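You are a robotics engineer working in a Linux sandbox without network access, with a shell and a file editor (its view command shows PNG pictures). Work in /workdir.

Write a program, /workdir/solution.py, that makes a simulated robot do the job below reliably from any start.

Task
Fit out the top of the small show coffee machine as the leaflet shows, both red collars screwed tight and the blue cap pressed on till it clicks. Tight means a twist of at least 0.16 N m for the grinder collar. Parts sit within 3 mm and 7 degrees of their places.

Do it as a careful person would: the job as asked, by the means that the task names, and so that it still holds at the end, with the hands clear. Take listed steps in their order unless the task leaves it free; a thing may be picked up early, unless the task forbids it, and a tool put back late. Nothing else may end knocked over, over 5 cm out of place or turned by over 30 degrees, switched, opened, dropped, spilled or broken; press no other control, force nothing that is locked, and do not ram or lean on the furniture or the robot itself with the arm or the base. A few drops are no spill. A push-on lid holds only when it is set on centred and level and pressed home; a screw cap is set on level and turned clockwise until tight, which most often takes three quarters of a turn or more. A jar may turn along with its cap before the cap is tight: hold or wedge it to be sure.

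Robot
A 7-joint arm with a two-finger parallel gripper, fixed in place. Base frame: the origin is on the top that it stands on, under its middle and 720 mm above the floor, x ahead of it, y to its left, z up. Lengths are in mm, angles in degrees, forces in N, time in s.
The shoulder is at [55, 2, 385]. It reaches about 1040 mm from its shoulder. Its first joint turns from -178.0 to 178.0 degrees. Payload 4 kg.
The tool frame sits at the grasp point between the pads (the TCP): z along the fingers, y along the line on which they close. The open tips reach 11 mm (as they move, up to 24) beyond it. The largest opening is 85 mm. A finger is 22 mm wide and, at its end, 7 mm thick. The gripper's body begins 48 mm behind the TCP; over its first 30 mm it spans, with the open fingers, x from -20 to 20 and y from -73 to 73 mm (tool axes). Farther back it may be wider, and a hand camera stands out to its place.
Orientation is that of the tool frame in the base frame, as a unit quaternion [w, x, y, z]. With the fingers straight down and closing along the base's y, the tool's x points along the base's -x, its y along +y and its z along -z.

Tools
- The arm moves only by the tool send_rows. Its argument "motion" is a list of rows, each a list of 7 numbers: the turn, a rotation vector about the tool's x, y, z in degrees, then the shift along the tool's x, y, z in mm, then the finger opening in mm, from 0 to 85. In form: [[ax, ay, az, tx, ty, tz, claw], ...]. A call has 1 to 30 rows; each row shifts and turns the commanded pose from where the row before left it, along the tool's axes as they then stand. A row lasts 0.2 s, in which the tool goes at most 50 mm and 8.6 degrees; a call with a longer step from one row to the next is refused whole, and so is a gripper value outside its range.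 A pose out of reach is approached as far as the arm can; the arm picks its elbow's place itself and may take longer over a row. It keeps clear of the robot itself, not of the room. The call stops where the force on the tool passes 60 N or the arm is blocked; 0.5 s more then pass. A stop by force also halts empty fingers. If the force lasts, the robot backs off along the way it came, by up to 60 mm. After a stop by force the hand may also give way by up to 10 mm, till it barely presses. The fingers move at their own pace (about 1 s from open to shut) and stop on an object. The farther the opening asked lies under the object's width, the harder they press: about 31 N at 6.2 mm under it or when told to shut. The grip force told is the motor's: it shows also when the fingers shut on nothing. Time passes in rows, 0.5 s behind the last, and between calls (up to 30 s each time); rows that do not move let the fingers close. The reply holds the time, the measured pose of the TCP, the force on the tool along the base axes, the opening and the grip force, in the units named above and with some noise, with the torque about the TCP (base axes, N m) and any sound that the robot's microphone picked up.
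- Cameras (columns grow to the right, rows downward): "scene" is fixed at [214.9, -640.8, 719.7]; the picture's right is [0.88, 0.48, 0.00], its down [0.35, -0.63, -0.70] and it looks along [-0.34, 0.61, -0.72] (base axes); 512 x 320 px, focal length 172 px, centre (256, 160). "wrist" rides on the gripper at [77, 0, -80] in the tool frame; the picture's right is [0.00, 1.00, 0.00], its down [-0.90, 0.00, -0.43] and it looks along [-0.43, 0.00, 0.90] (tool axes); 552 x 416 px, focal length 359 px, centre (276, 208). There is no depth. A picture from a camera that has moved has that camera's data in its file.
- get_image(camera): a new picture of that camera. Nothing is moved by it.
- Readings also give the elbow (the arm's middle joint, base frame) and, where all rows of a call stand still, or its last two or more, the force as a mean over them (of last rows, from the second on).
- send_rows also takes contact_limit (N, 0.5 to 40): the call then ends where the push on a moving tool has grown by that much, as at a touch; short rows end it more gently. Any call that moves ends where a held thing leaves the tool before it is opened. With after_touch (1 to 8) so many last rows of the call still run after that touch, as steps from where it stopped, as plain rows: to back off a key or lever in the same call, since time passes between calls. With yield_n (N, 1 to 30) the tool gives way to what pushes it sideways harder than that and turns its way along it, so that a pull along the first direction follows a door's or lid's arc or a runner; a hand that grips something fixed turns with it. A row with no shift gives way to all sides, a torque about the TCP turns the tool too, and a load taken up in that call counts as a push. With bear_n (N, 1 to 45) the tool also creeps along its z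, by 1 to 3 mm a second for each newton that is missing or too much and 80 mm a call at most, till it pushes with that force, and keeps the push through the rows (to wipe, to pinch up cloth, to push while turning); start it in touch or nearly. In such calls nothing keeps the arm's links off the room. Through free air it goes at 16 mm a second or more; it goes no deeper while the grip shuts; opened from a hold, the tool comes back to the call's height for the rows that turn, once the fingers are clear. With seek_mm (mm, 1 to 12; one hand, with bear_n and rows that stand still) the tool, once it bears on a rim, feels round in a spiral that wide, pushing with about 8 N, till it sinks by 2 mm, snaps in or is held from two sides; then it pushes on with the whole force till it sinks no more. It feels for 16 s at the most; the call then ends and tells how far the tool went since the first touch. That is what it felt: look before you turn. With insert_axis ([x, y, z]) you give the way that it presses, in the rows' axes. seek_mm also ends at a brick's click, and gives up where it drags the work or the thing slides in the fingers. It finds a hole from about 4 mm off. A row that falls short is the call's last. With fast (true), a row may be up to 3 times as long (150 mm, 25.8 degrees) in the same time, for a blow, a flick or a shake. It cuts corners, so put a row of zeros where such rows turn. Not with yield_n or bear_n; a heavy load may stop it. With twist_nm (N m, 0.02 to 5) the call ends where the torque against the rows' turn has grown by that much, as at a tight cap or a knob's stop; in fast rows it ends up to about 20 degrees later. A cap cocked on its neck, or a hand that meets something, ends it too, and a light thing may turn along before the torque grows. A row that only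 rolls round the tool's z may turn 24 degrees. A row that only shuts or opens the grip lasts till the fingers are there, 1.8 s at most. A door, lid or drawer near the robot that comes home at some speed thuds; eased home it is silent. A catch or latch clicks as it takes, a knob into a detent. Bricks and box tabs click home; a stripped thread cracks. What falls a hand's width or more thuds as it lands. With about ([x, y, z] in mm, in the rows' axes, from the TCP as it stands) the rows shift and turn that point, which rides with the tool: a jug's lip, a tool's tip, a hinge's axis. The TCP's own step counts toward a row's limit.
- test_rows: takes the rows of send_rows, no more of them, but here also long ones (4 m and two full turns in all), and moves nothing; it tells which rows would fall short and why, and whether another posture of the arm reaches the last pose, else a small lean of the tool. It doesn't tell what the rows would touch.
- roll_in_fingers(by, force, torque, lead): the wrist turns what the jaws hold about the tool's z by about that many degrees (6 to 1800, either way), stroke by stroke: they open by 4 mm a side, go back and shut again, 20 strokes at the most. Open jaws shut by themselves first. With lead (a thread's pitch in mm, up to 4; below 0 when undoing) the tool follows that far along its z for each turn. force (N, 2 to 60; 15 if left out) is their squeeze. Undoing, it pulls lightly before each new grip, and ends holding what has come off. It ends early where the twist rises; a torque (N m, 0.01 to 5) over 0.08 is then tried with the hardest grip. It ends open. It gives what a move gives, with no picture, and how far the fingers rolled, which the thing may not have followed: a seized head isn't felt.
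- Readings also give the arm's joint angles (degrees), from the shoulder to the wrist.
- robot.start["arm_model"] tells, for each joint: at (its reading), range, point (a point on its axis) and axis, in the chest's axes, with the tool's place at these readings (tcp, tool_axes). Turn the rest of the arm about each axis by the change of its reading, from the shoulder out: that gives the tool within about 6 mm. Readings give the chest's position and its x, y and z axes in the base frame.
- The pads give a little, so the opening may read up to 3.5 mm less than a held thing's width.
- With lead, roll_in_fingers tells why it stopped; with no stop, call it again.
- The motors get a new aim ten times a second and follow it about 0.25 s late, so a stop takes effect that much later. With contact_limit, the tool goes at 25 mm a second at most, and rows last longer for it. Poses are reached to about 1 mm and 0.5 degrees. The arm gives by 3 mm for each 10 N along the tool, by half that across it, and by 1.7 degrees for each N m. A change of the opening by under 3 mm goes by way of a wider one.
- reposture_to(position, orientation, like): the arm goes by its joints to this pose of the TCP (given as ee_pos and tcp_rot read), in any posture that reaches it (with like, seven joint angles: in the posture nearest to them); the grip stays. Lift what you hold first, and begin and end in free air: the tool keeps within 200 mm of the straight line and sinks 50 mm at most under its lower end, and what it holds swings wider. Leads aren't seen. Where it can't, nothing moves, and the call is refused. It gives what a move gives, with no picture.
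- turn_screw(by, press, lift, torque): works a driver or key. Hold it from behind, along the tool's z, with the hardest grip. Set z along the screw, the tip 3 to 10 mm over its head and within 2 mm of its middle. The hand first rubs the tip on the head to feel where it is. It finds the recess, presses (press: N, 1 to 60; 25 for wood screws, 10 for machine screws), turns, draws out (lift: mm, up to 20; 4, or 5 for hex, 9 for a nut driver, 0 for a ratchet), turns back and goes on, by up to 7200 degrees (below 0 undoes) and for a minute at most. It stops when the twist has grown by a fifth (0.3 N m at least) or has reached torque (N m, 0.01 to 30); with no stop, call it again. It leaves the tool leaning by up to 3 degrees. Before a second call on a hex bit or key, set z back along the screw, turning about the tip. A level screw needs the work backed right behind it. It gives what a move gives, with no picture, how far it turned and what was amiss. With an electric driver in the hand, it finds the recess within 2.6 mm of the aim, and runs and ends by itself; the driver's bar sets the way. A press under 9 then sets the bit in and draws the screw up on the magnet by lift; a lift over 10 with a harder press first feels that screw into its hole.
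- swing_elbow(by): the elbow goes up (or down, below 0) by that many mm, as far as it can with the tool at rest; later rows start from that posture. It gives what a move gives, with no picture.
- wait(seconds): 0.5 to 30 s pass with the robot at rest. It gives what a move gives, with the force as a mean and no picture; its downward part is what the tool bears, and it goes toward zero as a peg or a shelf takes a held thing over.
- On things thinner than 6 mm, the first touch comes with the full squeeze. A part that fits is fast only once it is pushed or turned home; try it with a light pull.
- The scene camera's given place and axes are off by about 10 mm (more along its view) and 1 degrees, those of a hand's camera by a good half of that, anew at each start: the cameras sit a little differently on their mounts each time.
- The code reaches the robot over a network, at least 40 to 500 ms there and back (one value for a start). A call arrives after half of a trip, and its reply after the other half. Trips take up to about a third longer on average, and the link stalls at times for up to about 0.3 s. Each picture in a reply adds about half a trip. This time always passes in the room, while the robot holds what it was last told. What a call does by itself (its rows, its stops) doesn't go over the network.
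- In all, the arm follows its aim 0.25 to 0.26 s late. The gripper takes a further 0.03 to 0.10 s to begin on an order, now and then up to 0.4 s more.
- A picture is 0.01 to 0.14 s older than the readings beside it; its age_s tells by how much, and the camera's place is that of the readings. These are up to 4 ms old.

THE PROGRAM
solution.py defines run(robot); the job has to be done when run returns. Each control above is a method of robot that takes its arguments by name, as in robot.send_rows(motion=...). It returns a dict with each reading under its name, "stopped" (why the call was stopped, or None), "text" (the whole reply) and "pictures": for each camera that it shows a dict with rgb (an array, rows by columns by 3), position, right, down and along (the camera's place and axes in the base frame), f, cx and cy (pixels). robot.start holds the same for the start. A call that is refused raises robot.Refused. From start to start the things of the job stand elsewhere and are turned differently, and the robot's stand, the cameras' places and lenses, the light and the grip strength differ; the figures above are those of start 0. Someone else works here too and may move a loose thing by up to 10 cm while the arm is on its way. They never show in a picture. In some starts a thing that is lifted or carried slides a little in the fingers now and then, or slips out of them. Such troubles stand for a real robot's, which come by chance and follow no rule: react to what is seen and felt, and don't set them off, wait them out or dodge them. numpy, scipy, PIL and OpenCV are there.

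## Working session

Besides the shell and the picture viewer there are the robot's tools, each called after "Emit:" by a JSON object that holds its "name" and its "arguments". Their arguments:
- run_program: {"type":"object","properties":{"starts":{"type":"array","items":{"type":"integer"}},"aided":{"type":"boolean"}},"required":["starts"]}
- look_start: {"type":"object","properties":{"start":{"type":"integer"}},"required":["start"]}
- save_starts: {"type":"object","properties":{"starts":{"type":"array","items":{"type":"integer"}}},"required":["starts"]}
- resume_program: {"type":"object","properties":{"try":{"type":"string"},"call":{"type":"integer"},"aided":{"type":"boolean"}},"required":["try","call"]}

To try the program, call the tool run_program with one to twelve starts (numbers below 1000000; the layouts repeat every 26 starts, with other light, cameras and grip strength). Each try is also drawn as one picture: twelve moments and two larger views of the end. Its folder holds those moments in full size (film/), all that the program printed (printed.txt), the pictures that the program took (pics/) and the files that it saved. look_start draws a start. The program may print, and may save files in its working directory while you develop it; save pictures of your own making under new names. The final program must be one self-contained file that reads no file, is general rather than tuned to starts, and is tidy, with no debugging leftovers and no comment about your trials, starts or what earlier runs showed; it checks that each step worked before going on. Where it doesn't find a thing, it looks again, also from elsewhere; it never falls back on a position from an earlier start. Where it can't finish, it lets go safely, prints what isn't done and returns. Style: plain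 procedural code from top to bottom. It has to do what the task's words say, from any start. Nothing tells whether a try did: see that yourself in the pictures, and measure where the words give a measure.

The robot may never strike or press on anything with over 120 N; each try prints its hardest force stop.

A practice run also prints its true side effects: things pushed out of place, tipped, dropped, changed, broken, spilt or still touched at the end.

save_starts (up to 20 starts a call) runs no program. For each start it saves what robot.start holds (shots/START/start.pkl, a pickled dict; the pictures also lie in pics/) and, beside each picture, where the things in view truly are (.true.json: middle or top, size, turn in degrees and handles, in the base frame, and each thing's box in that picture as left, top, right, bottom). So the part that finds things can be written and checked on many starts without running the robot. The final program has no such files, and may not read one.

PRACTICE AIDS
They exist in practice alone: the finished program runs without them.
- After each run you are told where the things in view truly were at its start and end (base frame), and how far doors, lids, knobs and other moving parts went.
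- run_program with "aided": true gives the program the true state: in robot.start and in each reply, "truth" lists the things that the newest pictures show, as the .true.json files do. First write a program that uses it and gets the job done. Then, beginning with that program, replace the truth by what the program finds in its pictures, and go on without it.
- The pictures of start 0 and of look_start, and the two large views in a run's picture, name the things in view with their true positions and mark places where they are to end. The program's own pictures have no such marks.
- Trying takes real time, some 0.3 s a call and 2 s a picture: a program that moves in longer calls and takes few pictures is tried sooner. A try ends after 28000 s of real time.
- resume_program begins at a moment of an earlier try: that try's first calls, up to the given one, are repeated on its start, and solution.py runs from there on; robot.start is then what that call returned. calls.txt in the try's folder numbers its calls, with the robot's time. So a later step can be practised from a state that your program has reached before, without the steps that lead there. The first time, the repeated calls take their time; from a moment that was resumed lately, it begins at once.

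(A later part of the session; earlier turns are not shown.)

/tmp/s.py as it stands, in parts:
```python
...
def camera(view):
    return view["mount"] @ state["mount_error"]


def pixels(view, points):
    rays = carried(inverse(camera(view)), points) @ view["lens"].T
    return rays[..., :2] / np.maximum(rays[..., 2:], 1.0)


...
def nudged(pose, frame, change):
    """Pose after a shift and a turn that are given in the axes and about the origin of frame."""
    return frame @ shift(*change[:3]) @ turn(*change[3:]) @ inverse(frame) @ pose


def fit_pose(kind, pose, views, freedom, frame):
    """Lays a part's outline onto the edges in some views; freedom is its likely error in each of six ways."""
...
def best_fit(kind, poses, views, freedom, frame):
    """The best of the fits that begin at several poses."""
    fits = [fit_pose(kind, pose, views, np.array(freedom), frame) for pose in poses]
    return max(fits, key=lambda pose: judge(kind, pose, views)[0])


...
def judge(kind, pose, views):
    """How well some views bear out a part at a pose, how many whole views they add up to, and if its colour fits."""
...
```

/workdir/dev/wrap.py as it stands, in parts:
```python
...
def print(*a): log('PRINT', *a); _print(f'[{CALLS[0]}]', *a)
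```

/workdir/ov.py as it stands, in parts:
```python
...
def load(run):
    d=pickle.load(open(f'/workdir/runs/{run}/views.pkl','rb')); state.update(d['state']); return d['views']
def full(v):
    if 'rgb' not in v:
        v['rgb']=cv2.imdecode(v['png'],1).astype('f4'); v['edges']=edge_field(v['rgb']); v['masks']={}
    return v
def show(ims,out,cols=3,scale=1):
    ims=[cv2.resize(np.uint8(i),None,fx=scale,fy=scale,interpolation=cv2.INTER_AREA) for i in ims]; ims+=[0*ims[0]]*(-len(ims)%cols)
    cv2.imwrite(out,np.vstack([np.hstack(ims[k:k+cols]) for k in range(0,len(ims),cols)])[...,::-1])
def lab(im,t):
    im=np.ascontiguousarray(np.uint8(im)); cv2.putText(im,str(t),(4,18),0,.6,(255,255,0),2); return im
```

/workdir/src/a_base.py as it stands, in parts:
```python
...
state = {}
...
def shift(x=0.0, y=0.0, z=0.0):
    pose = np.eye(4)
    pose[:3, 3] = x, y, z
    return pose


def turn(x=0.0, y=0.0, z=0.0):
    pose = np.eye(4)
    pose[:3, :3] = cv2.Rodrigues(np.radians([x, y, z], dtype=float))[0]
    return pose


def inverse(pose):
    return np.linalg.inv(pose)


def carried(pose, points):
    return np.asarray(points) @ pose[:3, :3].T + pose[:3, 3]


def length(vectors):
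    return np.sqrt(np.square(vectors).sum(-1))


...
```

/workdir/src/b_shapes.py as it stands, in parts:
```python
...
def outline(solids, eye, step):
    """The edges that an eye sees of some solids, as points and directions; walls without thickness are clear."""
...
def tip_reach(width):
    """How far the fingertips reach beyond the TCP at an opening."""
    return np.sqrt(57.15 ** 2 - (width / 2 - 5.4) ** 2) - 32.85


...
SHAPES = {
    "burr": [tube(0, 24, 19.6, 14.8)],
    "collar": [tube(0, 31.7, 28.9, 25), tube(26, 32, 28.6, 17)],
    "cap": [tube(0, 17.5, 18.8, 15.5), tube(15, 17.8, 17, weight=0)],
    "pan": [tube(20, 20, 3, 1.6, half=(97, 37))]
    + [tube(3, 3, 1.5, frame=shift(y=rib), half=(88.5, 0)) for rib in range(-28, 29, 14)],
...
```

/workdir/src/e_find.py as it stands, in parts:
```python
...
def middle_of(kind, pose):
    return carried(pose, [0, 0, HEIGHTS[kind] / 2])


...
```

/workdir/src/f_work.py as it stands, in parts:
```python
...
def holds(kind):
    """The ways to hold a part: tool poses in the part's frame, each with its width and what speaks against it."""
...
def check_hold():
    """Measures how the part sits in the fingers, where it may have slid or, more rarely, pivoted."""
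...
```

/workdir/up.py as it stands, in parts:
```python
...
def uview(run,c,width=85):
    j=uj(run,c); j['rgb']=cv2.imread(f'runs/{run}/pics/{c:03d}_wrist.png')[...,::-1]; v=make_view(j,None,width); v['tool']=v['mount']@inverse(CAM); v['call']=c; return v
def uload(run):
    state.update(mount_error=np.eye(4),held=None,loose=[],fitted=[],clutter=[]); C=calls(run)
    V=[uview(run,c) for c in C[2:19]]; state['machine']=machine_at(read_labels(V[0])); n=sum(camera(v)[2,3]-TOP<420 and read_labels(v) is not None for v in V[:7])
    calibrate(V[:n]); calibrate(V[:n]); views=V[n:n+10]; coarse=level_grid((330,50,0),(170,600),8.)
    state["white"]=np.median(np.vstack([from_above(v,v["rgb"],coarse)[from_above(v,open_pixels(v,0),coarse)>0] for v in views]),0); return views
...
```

View /workdir/pics/b.png

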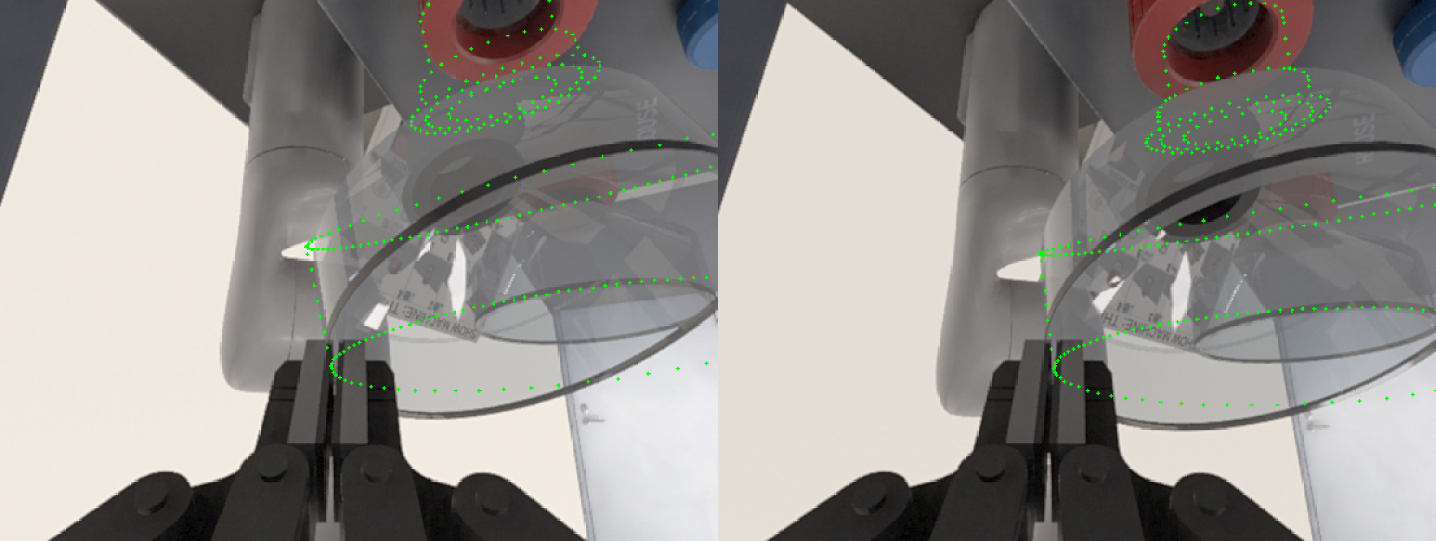

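```bash
cd /workdir && export OMP_NUM_THREADS=1 OPENBLAS_NUM_THREADS=1; cat > t_k3.py <<'EOF'
from t_a import *
r='041_start1013'; uload(r)
hold=[h for h,w,c in holds('hopper') if abs(h[0,2]+.68)<.01 and h[1,3]>50][0]
v=uview(r,451,4); P0=v['tool']@inverse(hold); pads=v['tool']@shift(z=12)
rim=np.array([(332,320), (400,240), (500,185), (600,152), (670,145), (715,150), (715,297), (620,368), (530,405), (440,416), (400,412)])/1.3
a=np.radians(np.arange(0,360,.25)); C=np.c_[57*np.cos(a),57*np.sin(a),85+0*a]
def f(x):
    P=nudged(P0,pads,x); u=pixels(v,carried(P,C))
    return np.r_[length(u[None]-rim[:,None]).min(1),pixels(v,carried(P,[0,0,26]))-np.array([468,186])/1.3]
best=min((least_squares(f,np.random.uniform(-1,1,6)*15,diff_step=1e-2) for _ in range(20)),key=lambda s:s.cost)
X=nudged(P0,pads,best.x); print(best.cost,judge('hopper',X,[v]))
for _ in range(3): X=fit_pose('hopper',X,[v],np.array((5,2,5,8,8,8)),pads)
print(judge('hopper',X,[v]),'axis world',X[:3,2],'axis in tool',(inverse(pads)@X)[:3,2],'planned',(inverse(pads)@P0)[:3,2])
print('rim centre in tool',carried(inverse(v['tool'])@X,[0,0,86]),'planned',carried(inverse(v['tool'])@P0,[0,0,86]))
t=carried(inverse(X)@v['tool'],[[-11,0,tip_reach(3)],[11,0,tip_reach(3)],[11,0,tip_reach(3)-20]]);print('tip corners',t,length(t[:,:2]))
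print('tool axes',v['tool'][:3,:3].T)
im=np.uint8(255*(v['rgb']/255)**.6).copy()
for q in pixels(v,carried(X,outline(SHAPES['hopper'],carried(inverse(X),camera(v)[:3,3]),4)[0])): cv2.circle(im,tuple(np.int32(q)),1,(0,255,0),-1)
show([im],'pics/b.png',1,1.3)
EOF
time python3 t_k3.py
```

```text
14.667986837819502 (np.float64(0.20109656002143564), np.float64(0.763083507977285), np.True_)
(np.float64(0.19165246651838166), np.float64(0.7659425220287284), np.True_) axis world [0.3  0.21 0.93] axis in tool [-0.4   0.16 -0.9 ] planned [-0.68  0.   -0.73]
rim centre in tool [ 8.96 54.04 30.53] planned [-2.73 56.5   9.65]
tip corners [[-29.92  49.39  90.92]
 [-10.11  53.37  82.23]
 [ -3.17  58.34 100.31]] [57.75 54.32 58.43]
tool axes [[ 0.36  0.63 -0.68]
 [ 0.87 -0.49  0.  ]
 [-0.34 -0.59 -0.73]]
real	0m2.824s
user	0m2.614s
sys	0m0.204s
```

View /workdir/pics/b.png

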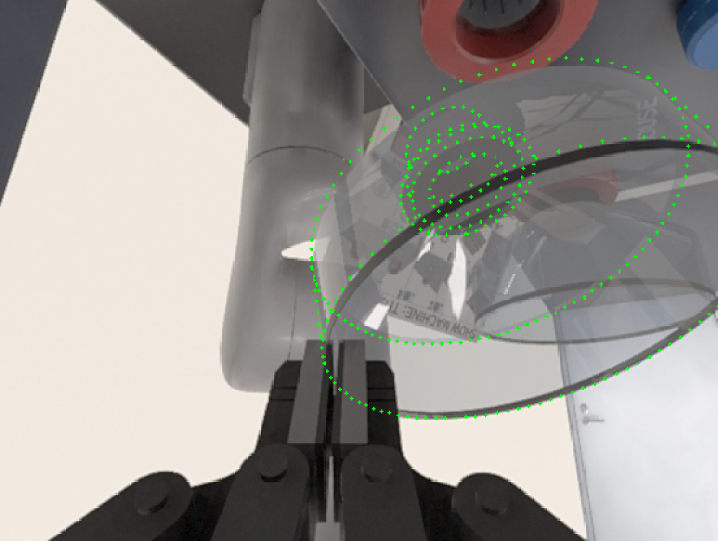

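```bash
cd /workdir && export OMP_NUM_THREADS=1 OPENBLAS_NUM_THREADS=1; ls runs | cut -c1-3 | sort | uniq -c | tr '\n' ' '; ls runs/*/views.pkl | cut -c6-8 | sort | uniq -c | tr '\n' ' '; cat > t_h.py <<'EOF'
from ov import *
import ov,collections
G=ov.__dict__
out=[]
for f in sorted(glob.glob('runs/03[1-7]*/views.pkl')):
    r=f.split('/')[1]
    try: V=load(r)
    except Exception as e: print(r,e); continue
    for v in V:
        if 'check_hold' in v['who'] and v['held'] and 'seat' in v['who']:
            full(v); state['held']=dict(v['held']); state['tool']=v['tool']; G['take_view']=lambda:v
            h0=state['held']['hold']; check_hold(); k=v['held']['kind']; P=v['tool']@inverse(state['held']['hold']); j=judge(k,P,[v])
            out.append((k,float(j[0]),float(j[1]),bool(j[2]),r,v['call'],int(np.degrees(np.arccos(np.clip(-h0[2,2],-1,1))))))
            for key in('rgb','edges','masks'): v.pop(key)
pickle.dump(out,open('hold_marks.pkl','wb'))
for k in SHAPES:
    o=sorted([x for x in out if x[0]==k],key=lambda x:x[1]); print(k,len(o),'median',np.median([x[1] for x in o]).round(2))
    for x in o[:6]: print('    %.2f looks %.2f'%x[1:3],x[3:])
EOF
time timeout 560 python3 t_h.py
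```

```text
      1 002       1 004       1 005       1 006       1 007       9 008       1 009       1 010       1 011       1 012       9 013       8 014       1 015       6 016       1 017       8 018       4 019      12 020       6 021       2 022       4 023       1 024      12 025       2 026       1 027       1 028       1 029       1 030      12 031       1 032       1 033       1 034       1 035       1 036      12 037      12 038       1 039       1 040      12 041       3 042       3 043       1 015       6 016       1 017       8 018       4 019      12 020       6 021       2 022       4 023      12 025       2 026       1 027       1 028       1 029       1 030      12 031       1 032       1 033       1 034       1 035       1 036      12 037       1 039       1 040       3 042       3 043 burr 57 median 0.91
    0.75 looks 0.62 (True, '031_start129', 72, 0)
    0.78 looks 0.62 (True, '031_start145', 72, 0)
    0.81 looks 0.52 (True, '031_start117', 182, 0)
    0.83 looks 0.62 (True, '037_start180', 101, 0)
    0.84 looks 0.53 (True, '031_start117', 187, 0)
    0.85 looks 0.52 (True, '031_start132', 153, 0)
collar 56 median 0.84
    0.60 looks 0.47 (True, '031_start137', 248, 0)
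    0.63 looks 0.55 (True, '031_start137', 307, 3)
    0.64 looks 0.53 (True, '031_start137', 253, 2)
    0.64 looks 0.51 (True, '031_start137', 275, 3)
    0.66 looks 0.51 (True, '031_start137', 258, 2)
    0.74 looks 0.59 (True, '031_start140', 145, 32)
cap 31 median 0.89
    0.76 looks 0.47 (True, '031_start128', 228, 0)
    0.77 looks 0.46 (True, '037_start180', 227, 0)
    0.79 looks 0.42 (True, '031_start131', 308, 0)
    0.79 looks 0.25 (True, '037_start173', 193, 0)
    0.81 looks 0.28 (True, '031_start139', 192, 0)
    0.82 looks 0.40 (True, '037_start167', 228, 0)
pan 48 median 1.04
    0.96 looks 0.39 (True, '037_start174', 325, 7)
    0.99 looks 0.22 (True, '031_start129', 243, 0)
    0.99 looks 0.30 (True, '037_start163', 289, 0)
    1.00 looks 0.31 (True, '037_start163', 294, 0)
    1.00 looks 0.33 (True, '031_start131', 339, 0)
    1.00 looks 0.22 (True, '031_start129', 248, 0)
rail 23 median 0.99
    0.00 looks 0.00 (False, '031_start139', 295, 31)
    0.00 looks 0.00 (False, '037_start163', 321, 0)
    0.00 looks 0.00 (False, '037_start165', 254, 31)
    0.00 looks 0.00 (False, '037_start173', 290, 0)
    0.65 looks 0.01 (True, '037_start164', 281, 0)
    0.78 looks 0.01 (True, '037_start180', 297, 0)
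hopper 51 median 0.78
    0.03 looks 0.53 (True, '031_start146', 298, 0)
    0.11 looks 0.47 (True, '037_start180', 356, 17)
    0.17 looks 0.44 (True, '037_start180', 351, 15)
    0.34 looks 0.46 (True, '031_start140', 353, 7)
    0.40 looks 0.50 (True, '031_start117', 496, 43)
    0.41 looks 0.51 (True, '037_start173', 349, 43)
guard 43 median 0.8
    0.53 looks 0.52 (True, '037_start167', 414, 24)
    0.58 looks 0.49 (True, '037_start163', 421, 24)
    0.63 looks 0.47 (True, '037_start164', 397, 15)
    0.65 looks 0.49 (True, '037_start174', 465, 24)
    0.67 looks 0.56 (True, '031_start140', 415, 16)
    0.67 looks 0.51 (True, '031_start145', 377, 23)
black lid 20 median 0.94
    0.75 looks 0.40 (True, '031_start131', 508, 7)
    0.76 looks 0.41 (True, '037_start159', 460, 7)
    0.79 looks 0.64 (True, '037_start174', 495, 24)
    0.86 looks 0.47 (True, '037_start180', 434, 0)
    0.89 looks 0.41 (True, '037_start173', 518, 7)
    0.90 looks 0.46 (True, '037_start163', 473, 0)
orange lid 20 median 0.95
    0.92 looks 0.43 (True, '037_start174', 524, 0)
    0.93 looks 0.42 (True, '031_start144', 489, 7)
    0.93 looks 0.46 (True, '031_start146', 439, 0)
    0.94 looks 0.46 (True, '037_start177', 485, 0)
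    0.94 looks 0.47 (True, '037_start159', 487, 0)
    0.95 looks 0.46 (True, '031_start140', 470, 0)
real	1m55.323s
user	1m54.561s
sys	0m0.619s
```

```bash
cd /workdir && export OMP_NUM_THREADS=1 OPENBLAS_NUM_THREADS=1; cat > t_h2.py <<'EOF'
from ov import *
import ov
G=ov.__dict__
out=sorted([x for x in pickle.load(open('hold_marks.pkl','rb')) if x[0]=='hopper'],key=lambda x:x[1]); print([round(x[1],2) for x in out])
ims=[]
for x in out[:9]:
    V=load(x[4]); v=full(next(v for v in V if v['call']==x[5])); state['held']=dict(v['held']); state['tool']=v['tool']; G['take_view']=lambda:v
    P0=v['tool']@inverse(state['held']['hold']); t0=time.time(); check_hold(); X=v['tool']@inverse(state['held']['hold'])
    T=[(np.array(t['centre'])-middle_of('hopper',P0),np.array(t['centre'])-middle_of('hopper',X),t.get('tilt')) for t in v['truth'] or [] if 'hopper' in t['name'] and length(np.array(t['centre'])-middle_of('hopper',X))<60]
    print(x[4:],judge('hopper',X,[v])[0].round(2),middle_of('hopper',X)-middle_of('hopper',P0),T,round(time.time()-t0,1))
    im=np.uint8(255*(v['rgb']/255)**.6).copy()
    for q in pixels(v,carried(X,outline(SHAPES['hopper'],carried(inverse(X),camera(v)[:3,3]),4)[0])): cv2.circle(im,tuple(np.int32(q)),1,(0,255,0),-1)
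    ims.append(lab(im,x[4:]))
show(ims,'pics/a.png',3)
EOF
python3 t_h2.py; grep -n "hold hopper\|SITS hopper\|PRINT" runs/031_start146/log.txt runs/037_start180/log.txt | cut -c1-250
```

```text
[0.03, 0.11, 0.17, 0.34, 0.4, 0.41, 0.41, 0.42, 0.69, 0.71, 0.73, 0.74, 0.74, 0.74, 0.75, 0.75, 0.75, 0.76, 0.76, 0.76, 0.77, 0.77, 0.77, 0.77, 0.78, 0.78, 0.78, 0.79, 0.79, 0.79, 0.79, 0.79, 0.79, 0.79, 0.79, 0.79, 0.79, 0.8, 0.8, 0.8, 0.8, 0.81, 0.81, 0.81, 0.82, 0.82, 0.83, 0.84, 0.86, 0.87, 0.87]
('031_start146', 298, 0) 0.03 [ -1.26  -1.19 -10.51] [(array([ -6.08,  11.4 , -25.39]), array([ -4.82,  12.59, -14.88]), 15)] 4.5
('037_start180', 356, 17) 0.11 [-0.69 -2.35 -8.5 ] [(array([-1.49, -2.45,  5.52]), array([-0.8 , -0.1 , 14.02]), 4)] 4.4
('037_start180', 351, 15) 0.17 [ 0.51  0.79 -4.25] [(array([-0.59, -1.97,  1.1 ]), array([-1.1 , -2.76,  5.35]), 2)] 4.4
('031_start140', 353, 7) 0.34 [-0.7  -0.47 -0.19] [(array([-2.05, -1.75,  0.17]), array([-1.35, -1.28,  0.35]), 1)] 4.5
('031_start117', 496, 43) 0.4 [-0.94 -0.38 -0.46] [(array([-0.68, -0.83,  1.29]), array([ 0.26, -0.45,  1.74]), 2)] 4.5
('037_start173', 349, 43) 0.41 [-1.34  1.42 -0.36] [(array([ 0.53, -0.34,  0.77]), array([ 1.87, -1.76,  1.12]), 2)] 4.6
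('031_start140', 358, 7) 0.41 [-1.95 -0.8  -1.05] [(array([-1.63, -1.25,  0.92]), array([ 0.32, -0.44,  1.97]), 2)] 4.5
('031_start117', 501, 43) 0.42 [-0.39  0.22 -0.34] [(array([-0.47, -0.03,  1.06]), array([-0.08, -0.25,  1.4 ]), 2)] 4.5
('037_start174', 411, 0) 0.69 [-0.88  0.43  0.25] [(array([-0.14,  1.28, -0.35]), array([ 0.74,  0.84, -0.6 ]), 0)] 4.6
runs/031_start146/log.txt:287:[298 848s] hold hopper w 3.7 change [ -1.3  -1.2 -10.5] tilt [1.3] err [  4.8 -12.6  14.9] true tilt 15
runs/031_start146/log.txt:292:[303 861s] hold hopper w 3.7 change [-1.7  0.8 -2.2] tilt [1.3] err [ 0.2  0.2 -0.2] true tilt 1
runs/031_start146/log.txt:298:[309 873s] SITS hopper True (array([ 0.5, -0. ,  0.4]), array([ 0.4, -0.2, -0. ])) [(array([ 0.1,  0.5, -0. ]), 0)]
runs/031_start146/log.txt:320:[330 918s] hold hopper w 2.8 change [-0.7 -2.1 -2.8] tilt [0.7] err [-0.8 -0.7 -0.2] true tilt 1
runs/031_start146/log.txt:326:[336 931s] SITS hopper True (array([0.2, 1.2, 0.7]), array([ 0.2, -0.4,  0. ])) [(array([ 0.5,  1.5, -0. ]), 0)]
runs/031_start146/log.txt:453:[461 1203s] PRINT All parts are fitted.
runs/037_start180/log.txt:311:[323 849s] hold hopper w 2.1 change [-0.1 -1.3 -0.3] tilt [0.3] err [0.4 0.4 0.2] true tilt 0
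runs/037_start180/log.txt:317:[329 861s] SITS hopper True (array([-0.2,  0.5,  0.4]), array([-0.2, -0.3,  0. ])) [(array([-0.6,  1. , -0. ]), 0)]
runs/037_start180/log.txt:340:[351 912s] hold hopper w 4.1 change [ 0.5  0.8 -4.2] tilt [1.5] err [ 1.1  2.8 -5.3] true tilt 2
runs/037_start180/log.txt:345:[356 926s] hold hopper w 4.1 change [-0.7 -2.4 -8.5] tilt [1.1] err [  0.8   0.1 -14. ] true tilt 4
runs/037_start180/log.txt:351:[362 941s] SITS hopper True (array([-0.9, -0.3,  0.4]), array([ 0.2, -0.1,  0. ])) [(array([-1.2,  0. , -0. ]), 0)]
runs/037_start180/log.txt:462:[470 1164s] PRINT All parts are fitted.
```

View /workdir/pics/a.png

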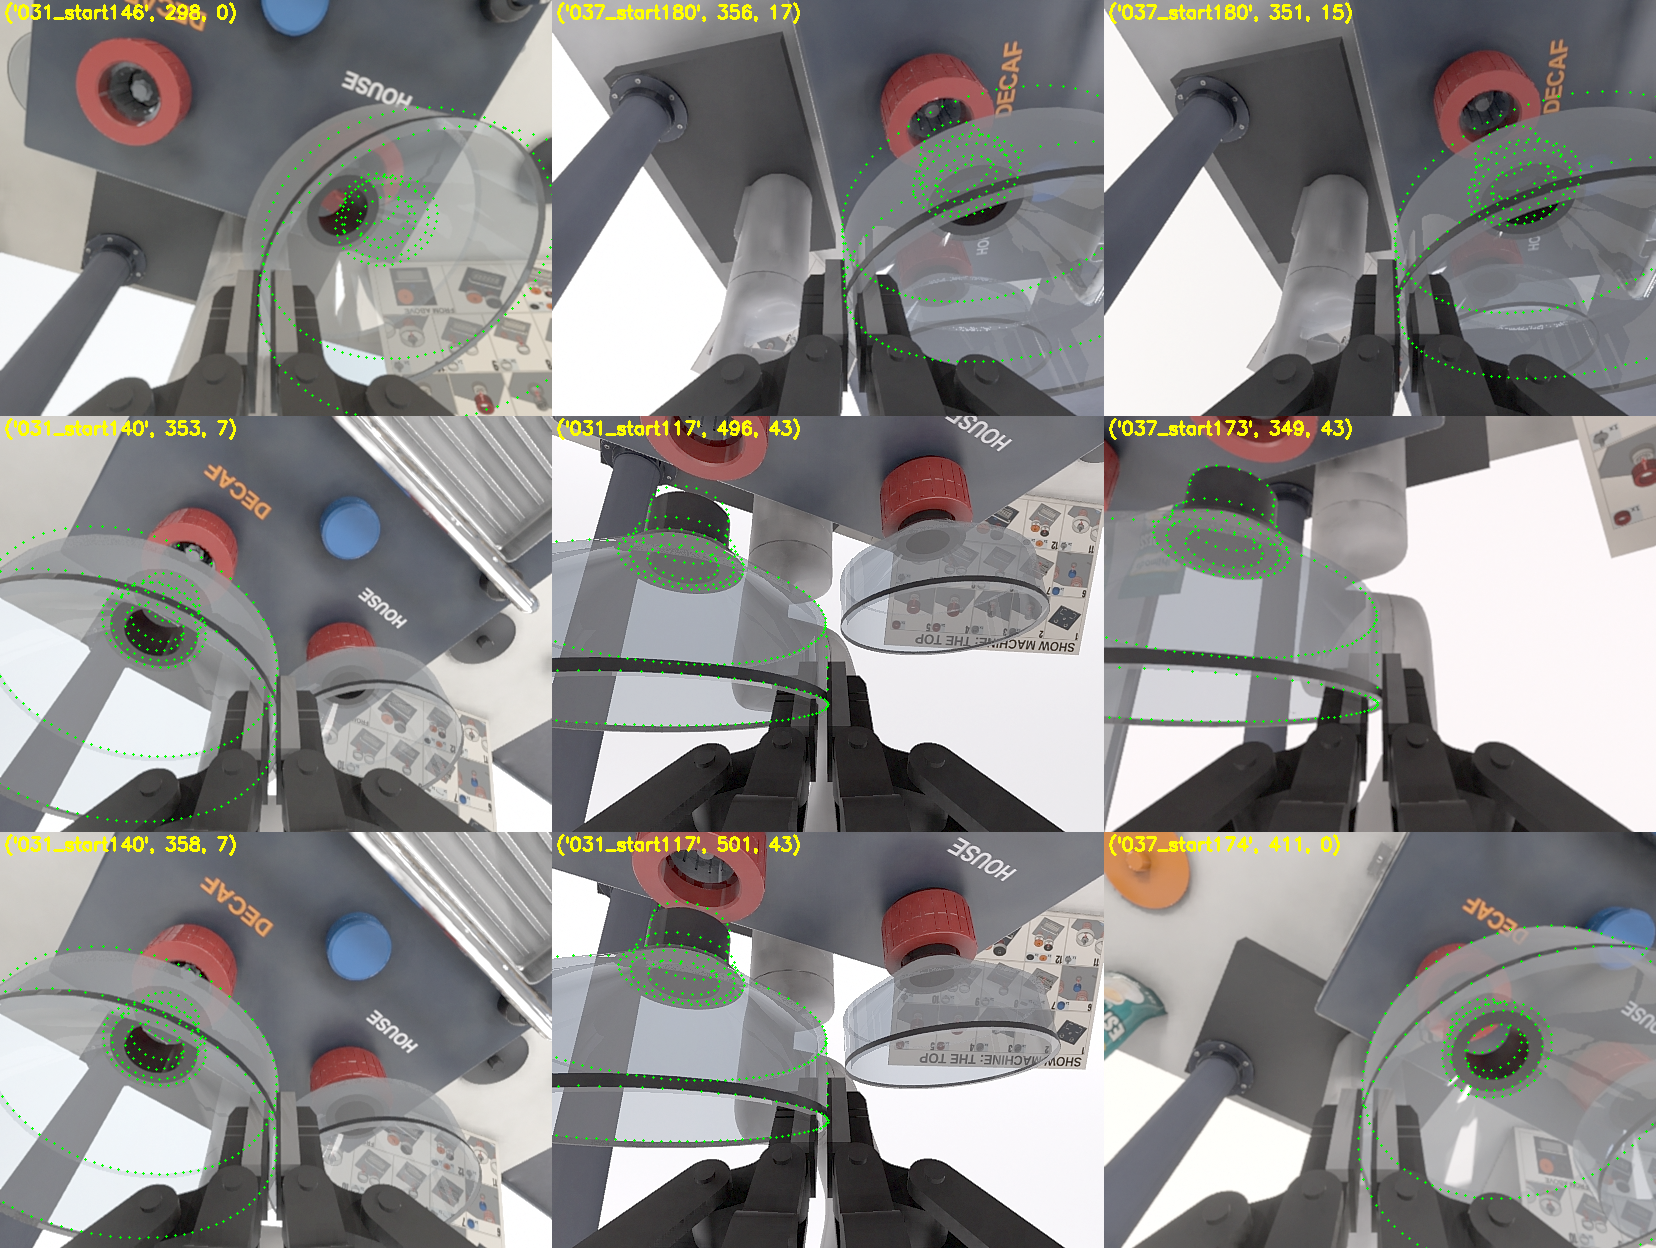

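```bash
cd /workdir && export OMP_NUM_THREADS=1 OPENBLAS_NUM_THREADS=1; cp -r src bak/src_044pre; cat > t_h3.py <<'EOF'
from ov import *
import ov,os
if not os.path.exists('hop_cases.pkl'):
    C=[]
    for f in sorted(glob.glob('runs/02[05]*/views.pkl')+glob.glob('runs/03[1-7]*/views.pkl')):
        r=f.split('/')[1]; V=load(r); last=-99
        for v in V:
            if 'check_hold' in v['who'] and v['held'] and v['held']['kind']=='hopper':
                hold=v['held']['hold'] if v['call']-last>12 else hold; last=v['call']
                P=v['tool']@inverse(hold); T=[t for t in v['truth'] or [] if 'hopper' in t['name'] and length(np.array(t['centre'])-middle_of('hopper',P))<60]
                if T: C.append((r,v,hold,T[0],{k:state[k] for k in('mount_error','machine','white')}))
    pickle.dump(C,open('hop_cases.pkl','wb'))
C=pickle.load(open('hop_cases.pkl','rb')); print(len(C))
def stage1(v,pose,pads,play): return best_fit('hopper',[shift(z=-s)@pose for s in(0,4,8)],[v],play,pads)
res={}
for r,v,hold,T,S in C:
    state.update(S); full(v); pose=v['tool']@inverse(hold); pads=v['tool']@shift(z=12)
    a=stage1(v,pose,pads,(3,1,5,1,1,2)); m=judge('hopper',a,[v])[0]
    out=[a]
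    if m<.7:
        for fr,st in(((3,1,5,3,3,3),[(x,0,z) for x in(-4,0,4) for z in(-4,0,4)]),((4,1,5,4,8,2),[(x,y,0) for x in range(-18,19,3) for y in(-4,0,4)]),((3,1,5,4,4,4),[(x,0,z) for x in range(-18,19,3) for z in(-4,0,4)])):
            out.append(best_fit('hopper',[nudged(shift(z=-s)@pose,pads,(0,0,0,*t)) for s in(0,7,14) for t in st],[v],fr,pads))
        print(r,v['call'],T['tilt'],*['| %.2f %s'%(judge('hopper',X,[v])[0],(middle_of('hopper',X)-T['centre']).round(1)) for X in out],flush=True)
    for key in('rgb','edges','masks'): v.pop(key)
EOF
time timeout 570 python3 t_h3.py
```

```text
112
020_start42 327 4 | 0.41 [-2.1  1.8  0.3] | 0.79 [-0.1 -0.4 -0.3] | 0.78 [-0.2 -0.3  0. ] | 0.79 [-0.1 -0.5 -0.4]
020_start42 332 5 | 0.39 [-2.4  2.1  0.9] | 0.79 [-0.  -0.3 -0.3] | 0.77 [-0.2 -0.2 -0. ] | 0.79 [-0.  -0.3 -0.3]
020_start42 337 4 | 0.43 [-2.   1.7  0. ] | 0.80 [-0.1 -0.6 -0.5] | 0.77 [-0.2 -0.5 -0.3] | 0.79 [-0.  -0.6 -0.5]
020_start42 354 4 | 0.43 [-1.2  2.  -0.5] | 0.80 [ 0.1 -0.3 -0.5] | 0.80 [ 0.1 -0.3  0. ] | 0.80 [ 0.1 -0.3 -0.6]
020_start42 386 4 | 0.42 [-0.8  1.7  0.3] | 0.81 [ 0.6 -0.7 -0.1] | 0.81 [ 0.6 -0.7  0.5] | 0.81 [ 0.6 -0.7 -0.1]
020_start42 396 5 | 0.51 [ 2.2 -2.1 -0.1] | 0.85 [ 0.1 -0.4 -0.3] | 0.85 [ 0.2 -0.6  0.2] | 0.86 [ 0.2 -0.4 -0.5]
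020_start42 446 2 | 0.45 [ 0.2  0.2 -0.1] | 0.47 [ 0.8 -0.2 -0. ] | 0.47 [ 0.8 -0.1 -0. ] | 0.48 [ 0.8 -0.2 -0.2]
020_start49 329 0 | 0.24 [ 2.7  2.8 -2.6] | 0.75 [ 0.1  0.4 -0. ] | 0.75 [ 0.3 -0.1 -1.4] | 0.74 [ 0.2  0.4 -0. ]
020_start49 334 3 | 0.25 [ 2.3  2.6 -3. ] | 0.71 [0.1 0.4 0.1] | 0.73 [ 0.2 -0.1 -1.2] | 0.72 [0.1 0.4 0.1]
020_start49 339 3 | 0.25 [ 2.4  2.  -3.7] | 0.74 [ 0.  -0.3 -0.1] | 0.73 [ 0.1 -0.7 -1.3] | 0.74 [ 0.  -0.3 -0.1]
020_start50 350 1 | 0.69 [ 0.3 -0.8  0.4] | 0.69 [ 0.2 -1.  -0.4] | 0.69 [-0.5 -0.5 -2.1] | 0.69 [ 0.2 -1.  -0.4]
020_start50 378 1 | 0.67 [ 0.5 -0.4 -0.8] | 0.69 [ 0.6 -0.1 -0.1] | 0.68 [ 0.5 -0.4 -0.9] | 0.68 [ 0.4 -0.1  0.1]
025_start107 363 0 | 0.52 [-2.8 -1.1 -5.6] | 0.77 [ 0.1 -0.1  0.3] | 0.53 [-0.3  0.3  1.7] | 0.78 [ 0.2 -0.1  0.3]
025_start117 329 53 | 0.61 [ 0.4 -0.2  1. ] | 0.61 [ 0.5 -0.2  1.1] | 0.61 [ 0.5 -0.2  1.1] | 0.61 [ 0.3 -0.3  0.7]
025_start117 363 53 | 0.58 [-0.3 -0.4  0.7] | 0.58 [-0.1 -0.4  0.9] | 0.58 [-0.4 -0.4  0.5] | 0.58 [-0.4 -0.4  0.5]
025_start117 401 53 | 0.58 [ 0.2 -0.9  0. ] | 0.58 [ 0.3 -0.9  0.2] | 0.58 [ 0.1 -0.8 -0.1] | 0.58 [ 0.1 -0.8 -0.1]
025_start117 437 53 | 0.61 [-0.6 -0.2  0.6] | 0.61 [-0.6 -0.2  0.6] | 0.62 [-0.5 -0.1  0.6] | 0.62 [-0.3 -0.1  1.1]
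025_start117 487 53 | 0.59 [-0.2  0.   0.8] | 0.60 [-0.3 -0.   0.6] | 0.60 [-0.2  0.   0.8] | 0.61 [-0.4 -0.1  0.4]
025_start117 522 53 | 0.60 [-0.3  0.1  0.5] | 0.60 [-0.5  0.   0.1] | 0.61 [-0.3  0.1  0.4] | 0.61 [-0.5  0.   0.1]
031_start117 452 53 | 0.66 [0.5 0.2 0.1] | 0.65 [0.7 0.2 0.2] | 0.66 [0.6 0.3 0.6] | 0.67 [0.6 0.2 0.2]
031_start117 496 2 | 0.40 [-0.3  0.5 -1.7] | 0.49 [-0.8  0.1  0.3] | 0.49 [0.5 0.4 0.3] | 0.49 [-2.8 -0.5 -1.3]
031_start117 501 2 | 0.34 [ 1.4  0.6 -1. ] | 0.53 [0.7 0.4 0.6] | 0.55 [-0.6  0.4 -0.7] | 0.54 [0.8 0.3 0.6]
031_start140 353 1 | 0.34 [ 1.3  1.3 -0.4] | 0.59 [-0.4 -0.2  0.2] | 0.64 [-1.3 -0.3 -1.4] | 0.59 [-0.4 -0.2  0.2]
031_start140 358 2 | 0.34 [ 1.7  1.7 -0.5] | 0.63 [-0.5 -0.2 -0.1] | 0.65 [-1.5 -0.2 -1.8] | 0.63 [-1.6 -0.2 -1.9]
031_start146 298 15 | 0.03 [  4.8 -12.6  14.9] | 0.18 [  2.3 -10.5  21.2] | 0.69 [-0.5 -0.2  0.3] | 0.69 [-0.5 -0.2  0.4]
037_start173 349 2 | 0.41 [-1.9  1.8 -1.1] | 0.42 [-1.9  1.7 -1.1] | 0.42 [-1.9  1.7 -1.2] | 0.41 [-1.9  1.   0. ]
037_start174 411 0 | 0.69 [-0.7 -0.8  0.6] | 0.69 [-0.7 -0.8  0.6] | 0.68 [-0.7 -0.8  0.6] | 0.70 [-0.7 -0.9  0.5]
037_start180 351 2 | 0.17 [ 1.1  2.8 -5.3] | 0.17 [ 1.9 -2.9 -3.2] | 0.19 [ 0.2  1.4 -5.9] | 0.16 [ 0.9  2.2 -8.1]
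037_start180 356 4 | 0.09 [  1.1   1.4 -10.3] | 0.12 [ -3.8   4.9 -21. ] | 0.15 [ 0.9 -2.3 -1.9] | 0.13 [ -4.4   2.4 -24.5]
real	6m39.494s
user	6m36.003s
sys	0m1.429s
```

```bash
cd /workdir && export OMP_NUM_THREADS=1 OPENBLAS_NUM_THREADS=1; cat > t_h4.py <<'EOF'
from ov import *
C=pickle.load(open('hop_cases.pkl','rb')); ims=[]
for r,v,hold,T,S in C:
  if r=='037_start180' and v['call']>340:
    state.update(S); full(v); pose=v['tool']@inverse(hold); pads=v['tool']@shift(z=12)
    c=np.array(T['centre']); X=best_fit('hopper',[shift(*c)@turn(x,y)@shift(z=-43) for x in range(-4,5,2) for y in range(-4,5,2)],[v],(2,2,2,3,3,0),shift(*c))
    print(judge('hopper',X,[v]),middle_of('hopper',X)-c,'axis in tool',(inverse(pads)@X)[:3,2],(inverse(pads)@pose)[:3,2],'rim centre',carried(inverse(pads)@X,[0,0,86]),carried(inverse(pads)@pose,[0,0,86]))
    for Y in(X,):
      im=np.uint8(255*(v['rgb']/255)**.6).copy()
      for q in pixels(v,carried(Y,outline(SHAPES['hopper'],carried(inverse(Y),camera(v)[:3,3]),4)[0])): cv2.circle(im,tuple(np.int32(q)),1,(0,255,0),-1)
      ims.append(im)
show(ims,'pics/a.png',2,1.3)
EOF
python3 t_h4.py; sed -n 322,350p runs/037_start180/log.txt | cut -c1-220
```

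```text
(np.float64(0.1826240128553541), np.float64(0.391305630043752), np.True_) [ 1.33 -1.97 -2.19] axis in tool [-0.25 -0.04 -0.97] [-0.28  0.   -0.96] rim centre [-3.75 56.11 -3.82] [-1.65 56.5  -5.6 ]
(np.float64(0.12694493364474307), np.float64(0.35237750173259663), np.True_) [ 0.32 -0.4   0.48] axis in tool [-0.26 -0.03 -0.96] [-0.28  0.   -0.96] rim centre [-3.77 54.99 -6.71] [-1.65 56.5  -5.6 ]
[334 873s] place True 1.59 hopper [ 85.1 290.1  43. ] [('empty bean hopper', [86.0, 290.0, 43.0], 0, -46.0)]
[334 873s] plan hopper ([-0.18, -0.21, -0.96], 'lean', 15, 24, array([40. , 21.9]))
   .335 878s persist/fit/put_on/pick/go_to/travel send9  p[168.9 268.9 447.3] F[ 0.2  0.2 -0.1] tz0.0 w23.6 q[ 65  -6  -2 105   0  77   1]  
   .336 880s persist/fit/put_on/pick/go_to/travel send9  p[282.2 318.3 534.7] F[-0.2  0.5 -0.3] tz0.01 w23.6 q[ 62  10  10  71  -2  98 -14]  
   .337 883s persist/fit/put_on/pick/go_to/travel send9  p[271.7 427.8 414.6] F[-0.3  1.2 -0.2] tz-0.03 w23.6 q[ 68  23   8  75  -3  82 -30]  
   .338 886s persist/fit/put_on/pick/go_to/travel send9  p[170.5 462.8 235. ] F[-0.3 -0.5 -0.2] tz0.01 w23.6 q[ 78  33   3  95  -2  52 -31]  
   .339 889s persist/fit/put_on/pick/go_to/travel send9  p[ 58.9 347.3 178.3] F[1.3 0.1 0.5] tz-0.02 w23.6 q[ 79  34  -5 111  -8  48 -28]  
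[340 889s] place True 1.49 hopper [ 85.7 289.8  43. ] [('empty bean hopper', [86.0, 290.0, 43.0], 0, -46.0)]
   .341 892s persist/fit/put_on/pick/move send6 {'contact_limit': 8} p[ 51.2 336.8 125.8] F[-0.5 -0.3  0.5] tz-0.02 w23.6 q[ 79  40  -6 115  -8  39 -27]  
[342 892s] place True 1.38 hopper [ 85.6 289.6  43. ] [('empty bean hopper', [86.0, 290.0, 43.0], 0, -46.0)]
   .343 894s persist/fit/put_on/pick/move send1 {'contact_limit': 8} p[ 49.2 334.  118.5] F[0.  0.7 0.3] tz-0.01 w23.6 q[ 79  41  -6 115  -8  37 -27]  
   .344 896s persist/fit/put_on/pick/move send7 {'contact_limit': 8} p[ 44.4 328.6  92. ] F[-0.2  0.5 -0.6] tz-0.01 w23.6 q[ 80  45  -6 116  -9  33 -27]  
   .345 898s persist/fit/put_on/pick/set_fingers send1  p[ 44.4 328.6  91.7] F[-0.3 -0.3  0. ] tz0.0 w4.1 q[ 80  45  -6 116  -9  33 -27]  
   .346 900s persist/fit/put_on/pick/move send10  p[ 60.4 347.9 179.9] F[-0.4 -0.1 -1.1] tz0.03 w4.1 q[ 79  34  -4 110  -8  49 -27]  
   .347 904s fit/put_on/seat/bring_over/go_to/travel send10  p[177.5 461.9 253.6] F[ 1.2 -0.1 -0.1] tz-0.04 w4.1 q[ 77  31   3  94  -2  55 -30]  
   .348 906s fit/put_on/seat/bring_over/go_to/travel send10  p[292.8 417.  454.5] F[ 0.2  0.2 -1.1] tz0.01 w4.1 q[ 67  23  10  69  -3  88 -29]  
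   .349 909s fit/put_on/seat/bring_over/go_to/travel send10  p[268.4 299.1 535.4] F[-0.5 -0.9 -1.3] tz0.0 w4.1 q[58  7  4 75 -1 98  7]  
   .350 912s fit/put_on/seat/bring_over/go_to/travel send9  p[182.8 235.1 464.9] F[-0.7  0.6 -0.6] tz0.01 w4.1 q[64  5 -3 93  4 98 13]  
[351 912s] hold hopper w 4.1 change [ 0.5  0.8 -4.2] tilt [1.5] err [ 1.1  2.8 -5.3] true tilt 2
   .352 919s persist/fit/put_on/seat/lower/move send4 {'contact_limit': 6} p[183.3 236.4 430.4] F[ 0.4 -1.1  0. ] tz-0.01 w4.1 q[64  7 -4 97  4 93 11]  
   .353 923s persist/fit/put_on/seat/lower/move send17 {'contact_limit': 6} p[183.1 236.5 416.3] F[-0.2  0.6  0.8] tz0.0 w4.1 q[64  7 -4 99  5 90 11]  stopped in row 13: the force on the tool changed by as much as was as
   .354 924s persist/fit/put_on/seat/rise/move send2  p[183.  235.9 429.8] F[-0.6 -0.6 -0.2] tz-0.01 w4.1 q[64  7 -4 97  5 93 12]  
   .355 926s persist/fit/put_on/seat/rise/move send3  p[183.5 236.4 450.6] F[-0.2 -0.5 -1.8] tz-0.01 w4.1 q[64  7 -4 94  5 97 12]  
[356 926s] hold hopper w 4.1 change [-0.7 -2.4 -8.5] tilt [1.1] err [  0.8   0.1 -14. ] true tilt 4
   .357 932s persist/fit/put_on/seat/lower/move send2 {'contact_limit': 6} p[183.1 236.3 439.6] F[-1.3 -0.5 -1. ] tz-0.04 w4.1 q[63  6 -4 96  4 94 12]  
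   .358 936s persist/fit/put_on/seat/lower/move send17 {'contact_limit': 6} p[182.2 238.2 415.6] F[-1.2  0.  -0.1] tz-0.04 w4.1 q[63  7 -4 99  4 90 12]  
   .359 937s persist/fit/put_on/release/set_fingers send1  p[183.  237.2 414.5] F[ 0.3 -0.3  0.7] tz-0.01 w18.1 q[ 63   7  -4 100   4  90  12]  
   .360 939s persist/fit/put_on/release/move send4  p[183.5 243.8 439.1] F[ 1.2  0.2 -0.2] tz-0.01 w18.1 q[63  7 -5 95  4 94 12]  
   .361 941s persist/fit/put_on/release/rise/move send6  p[184.6 244.9 488.2] F[ 0.2 -0.1 -0.2] tz0.02 w18.1 q[ 62   7  -5  87   4 103  13]  
```

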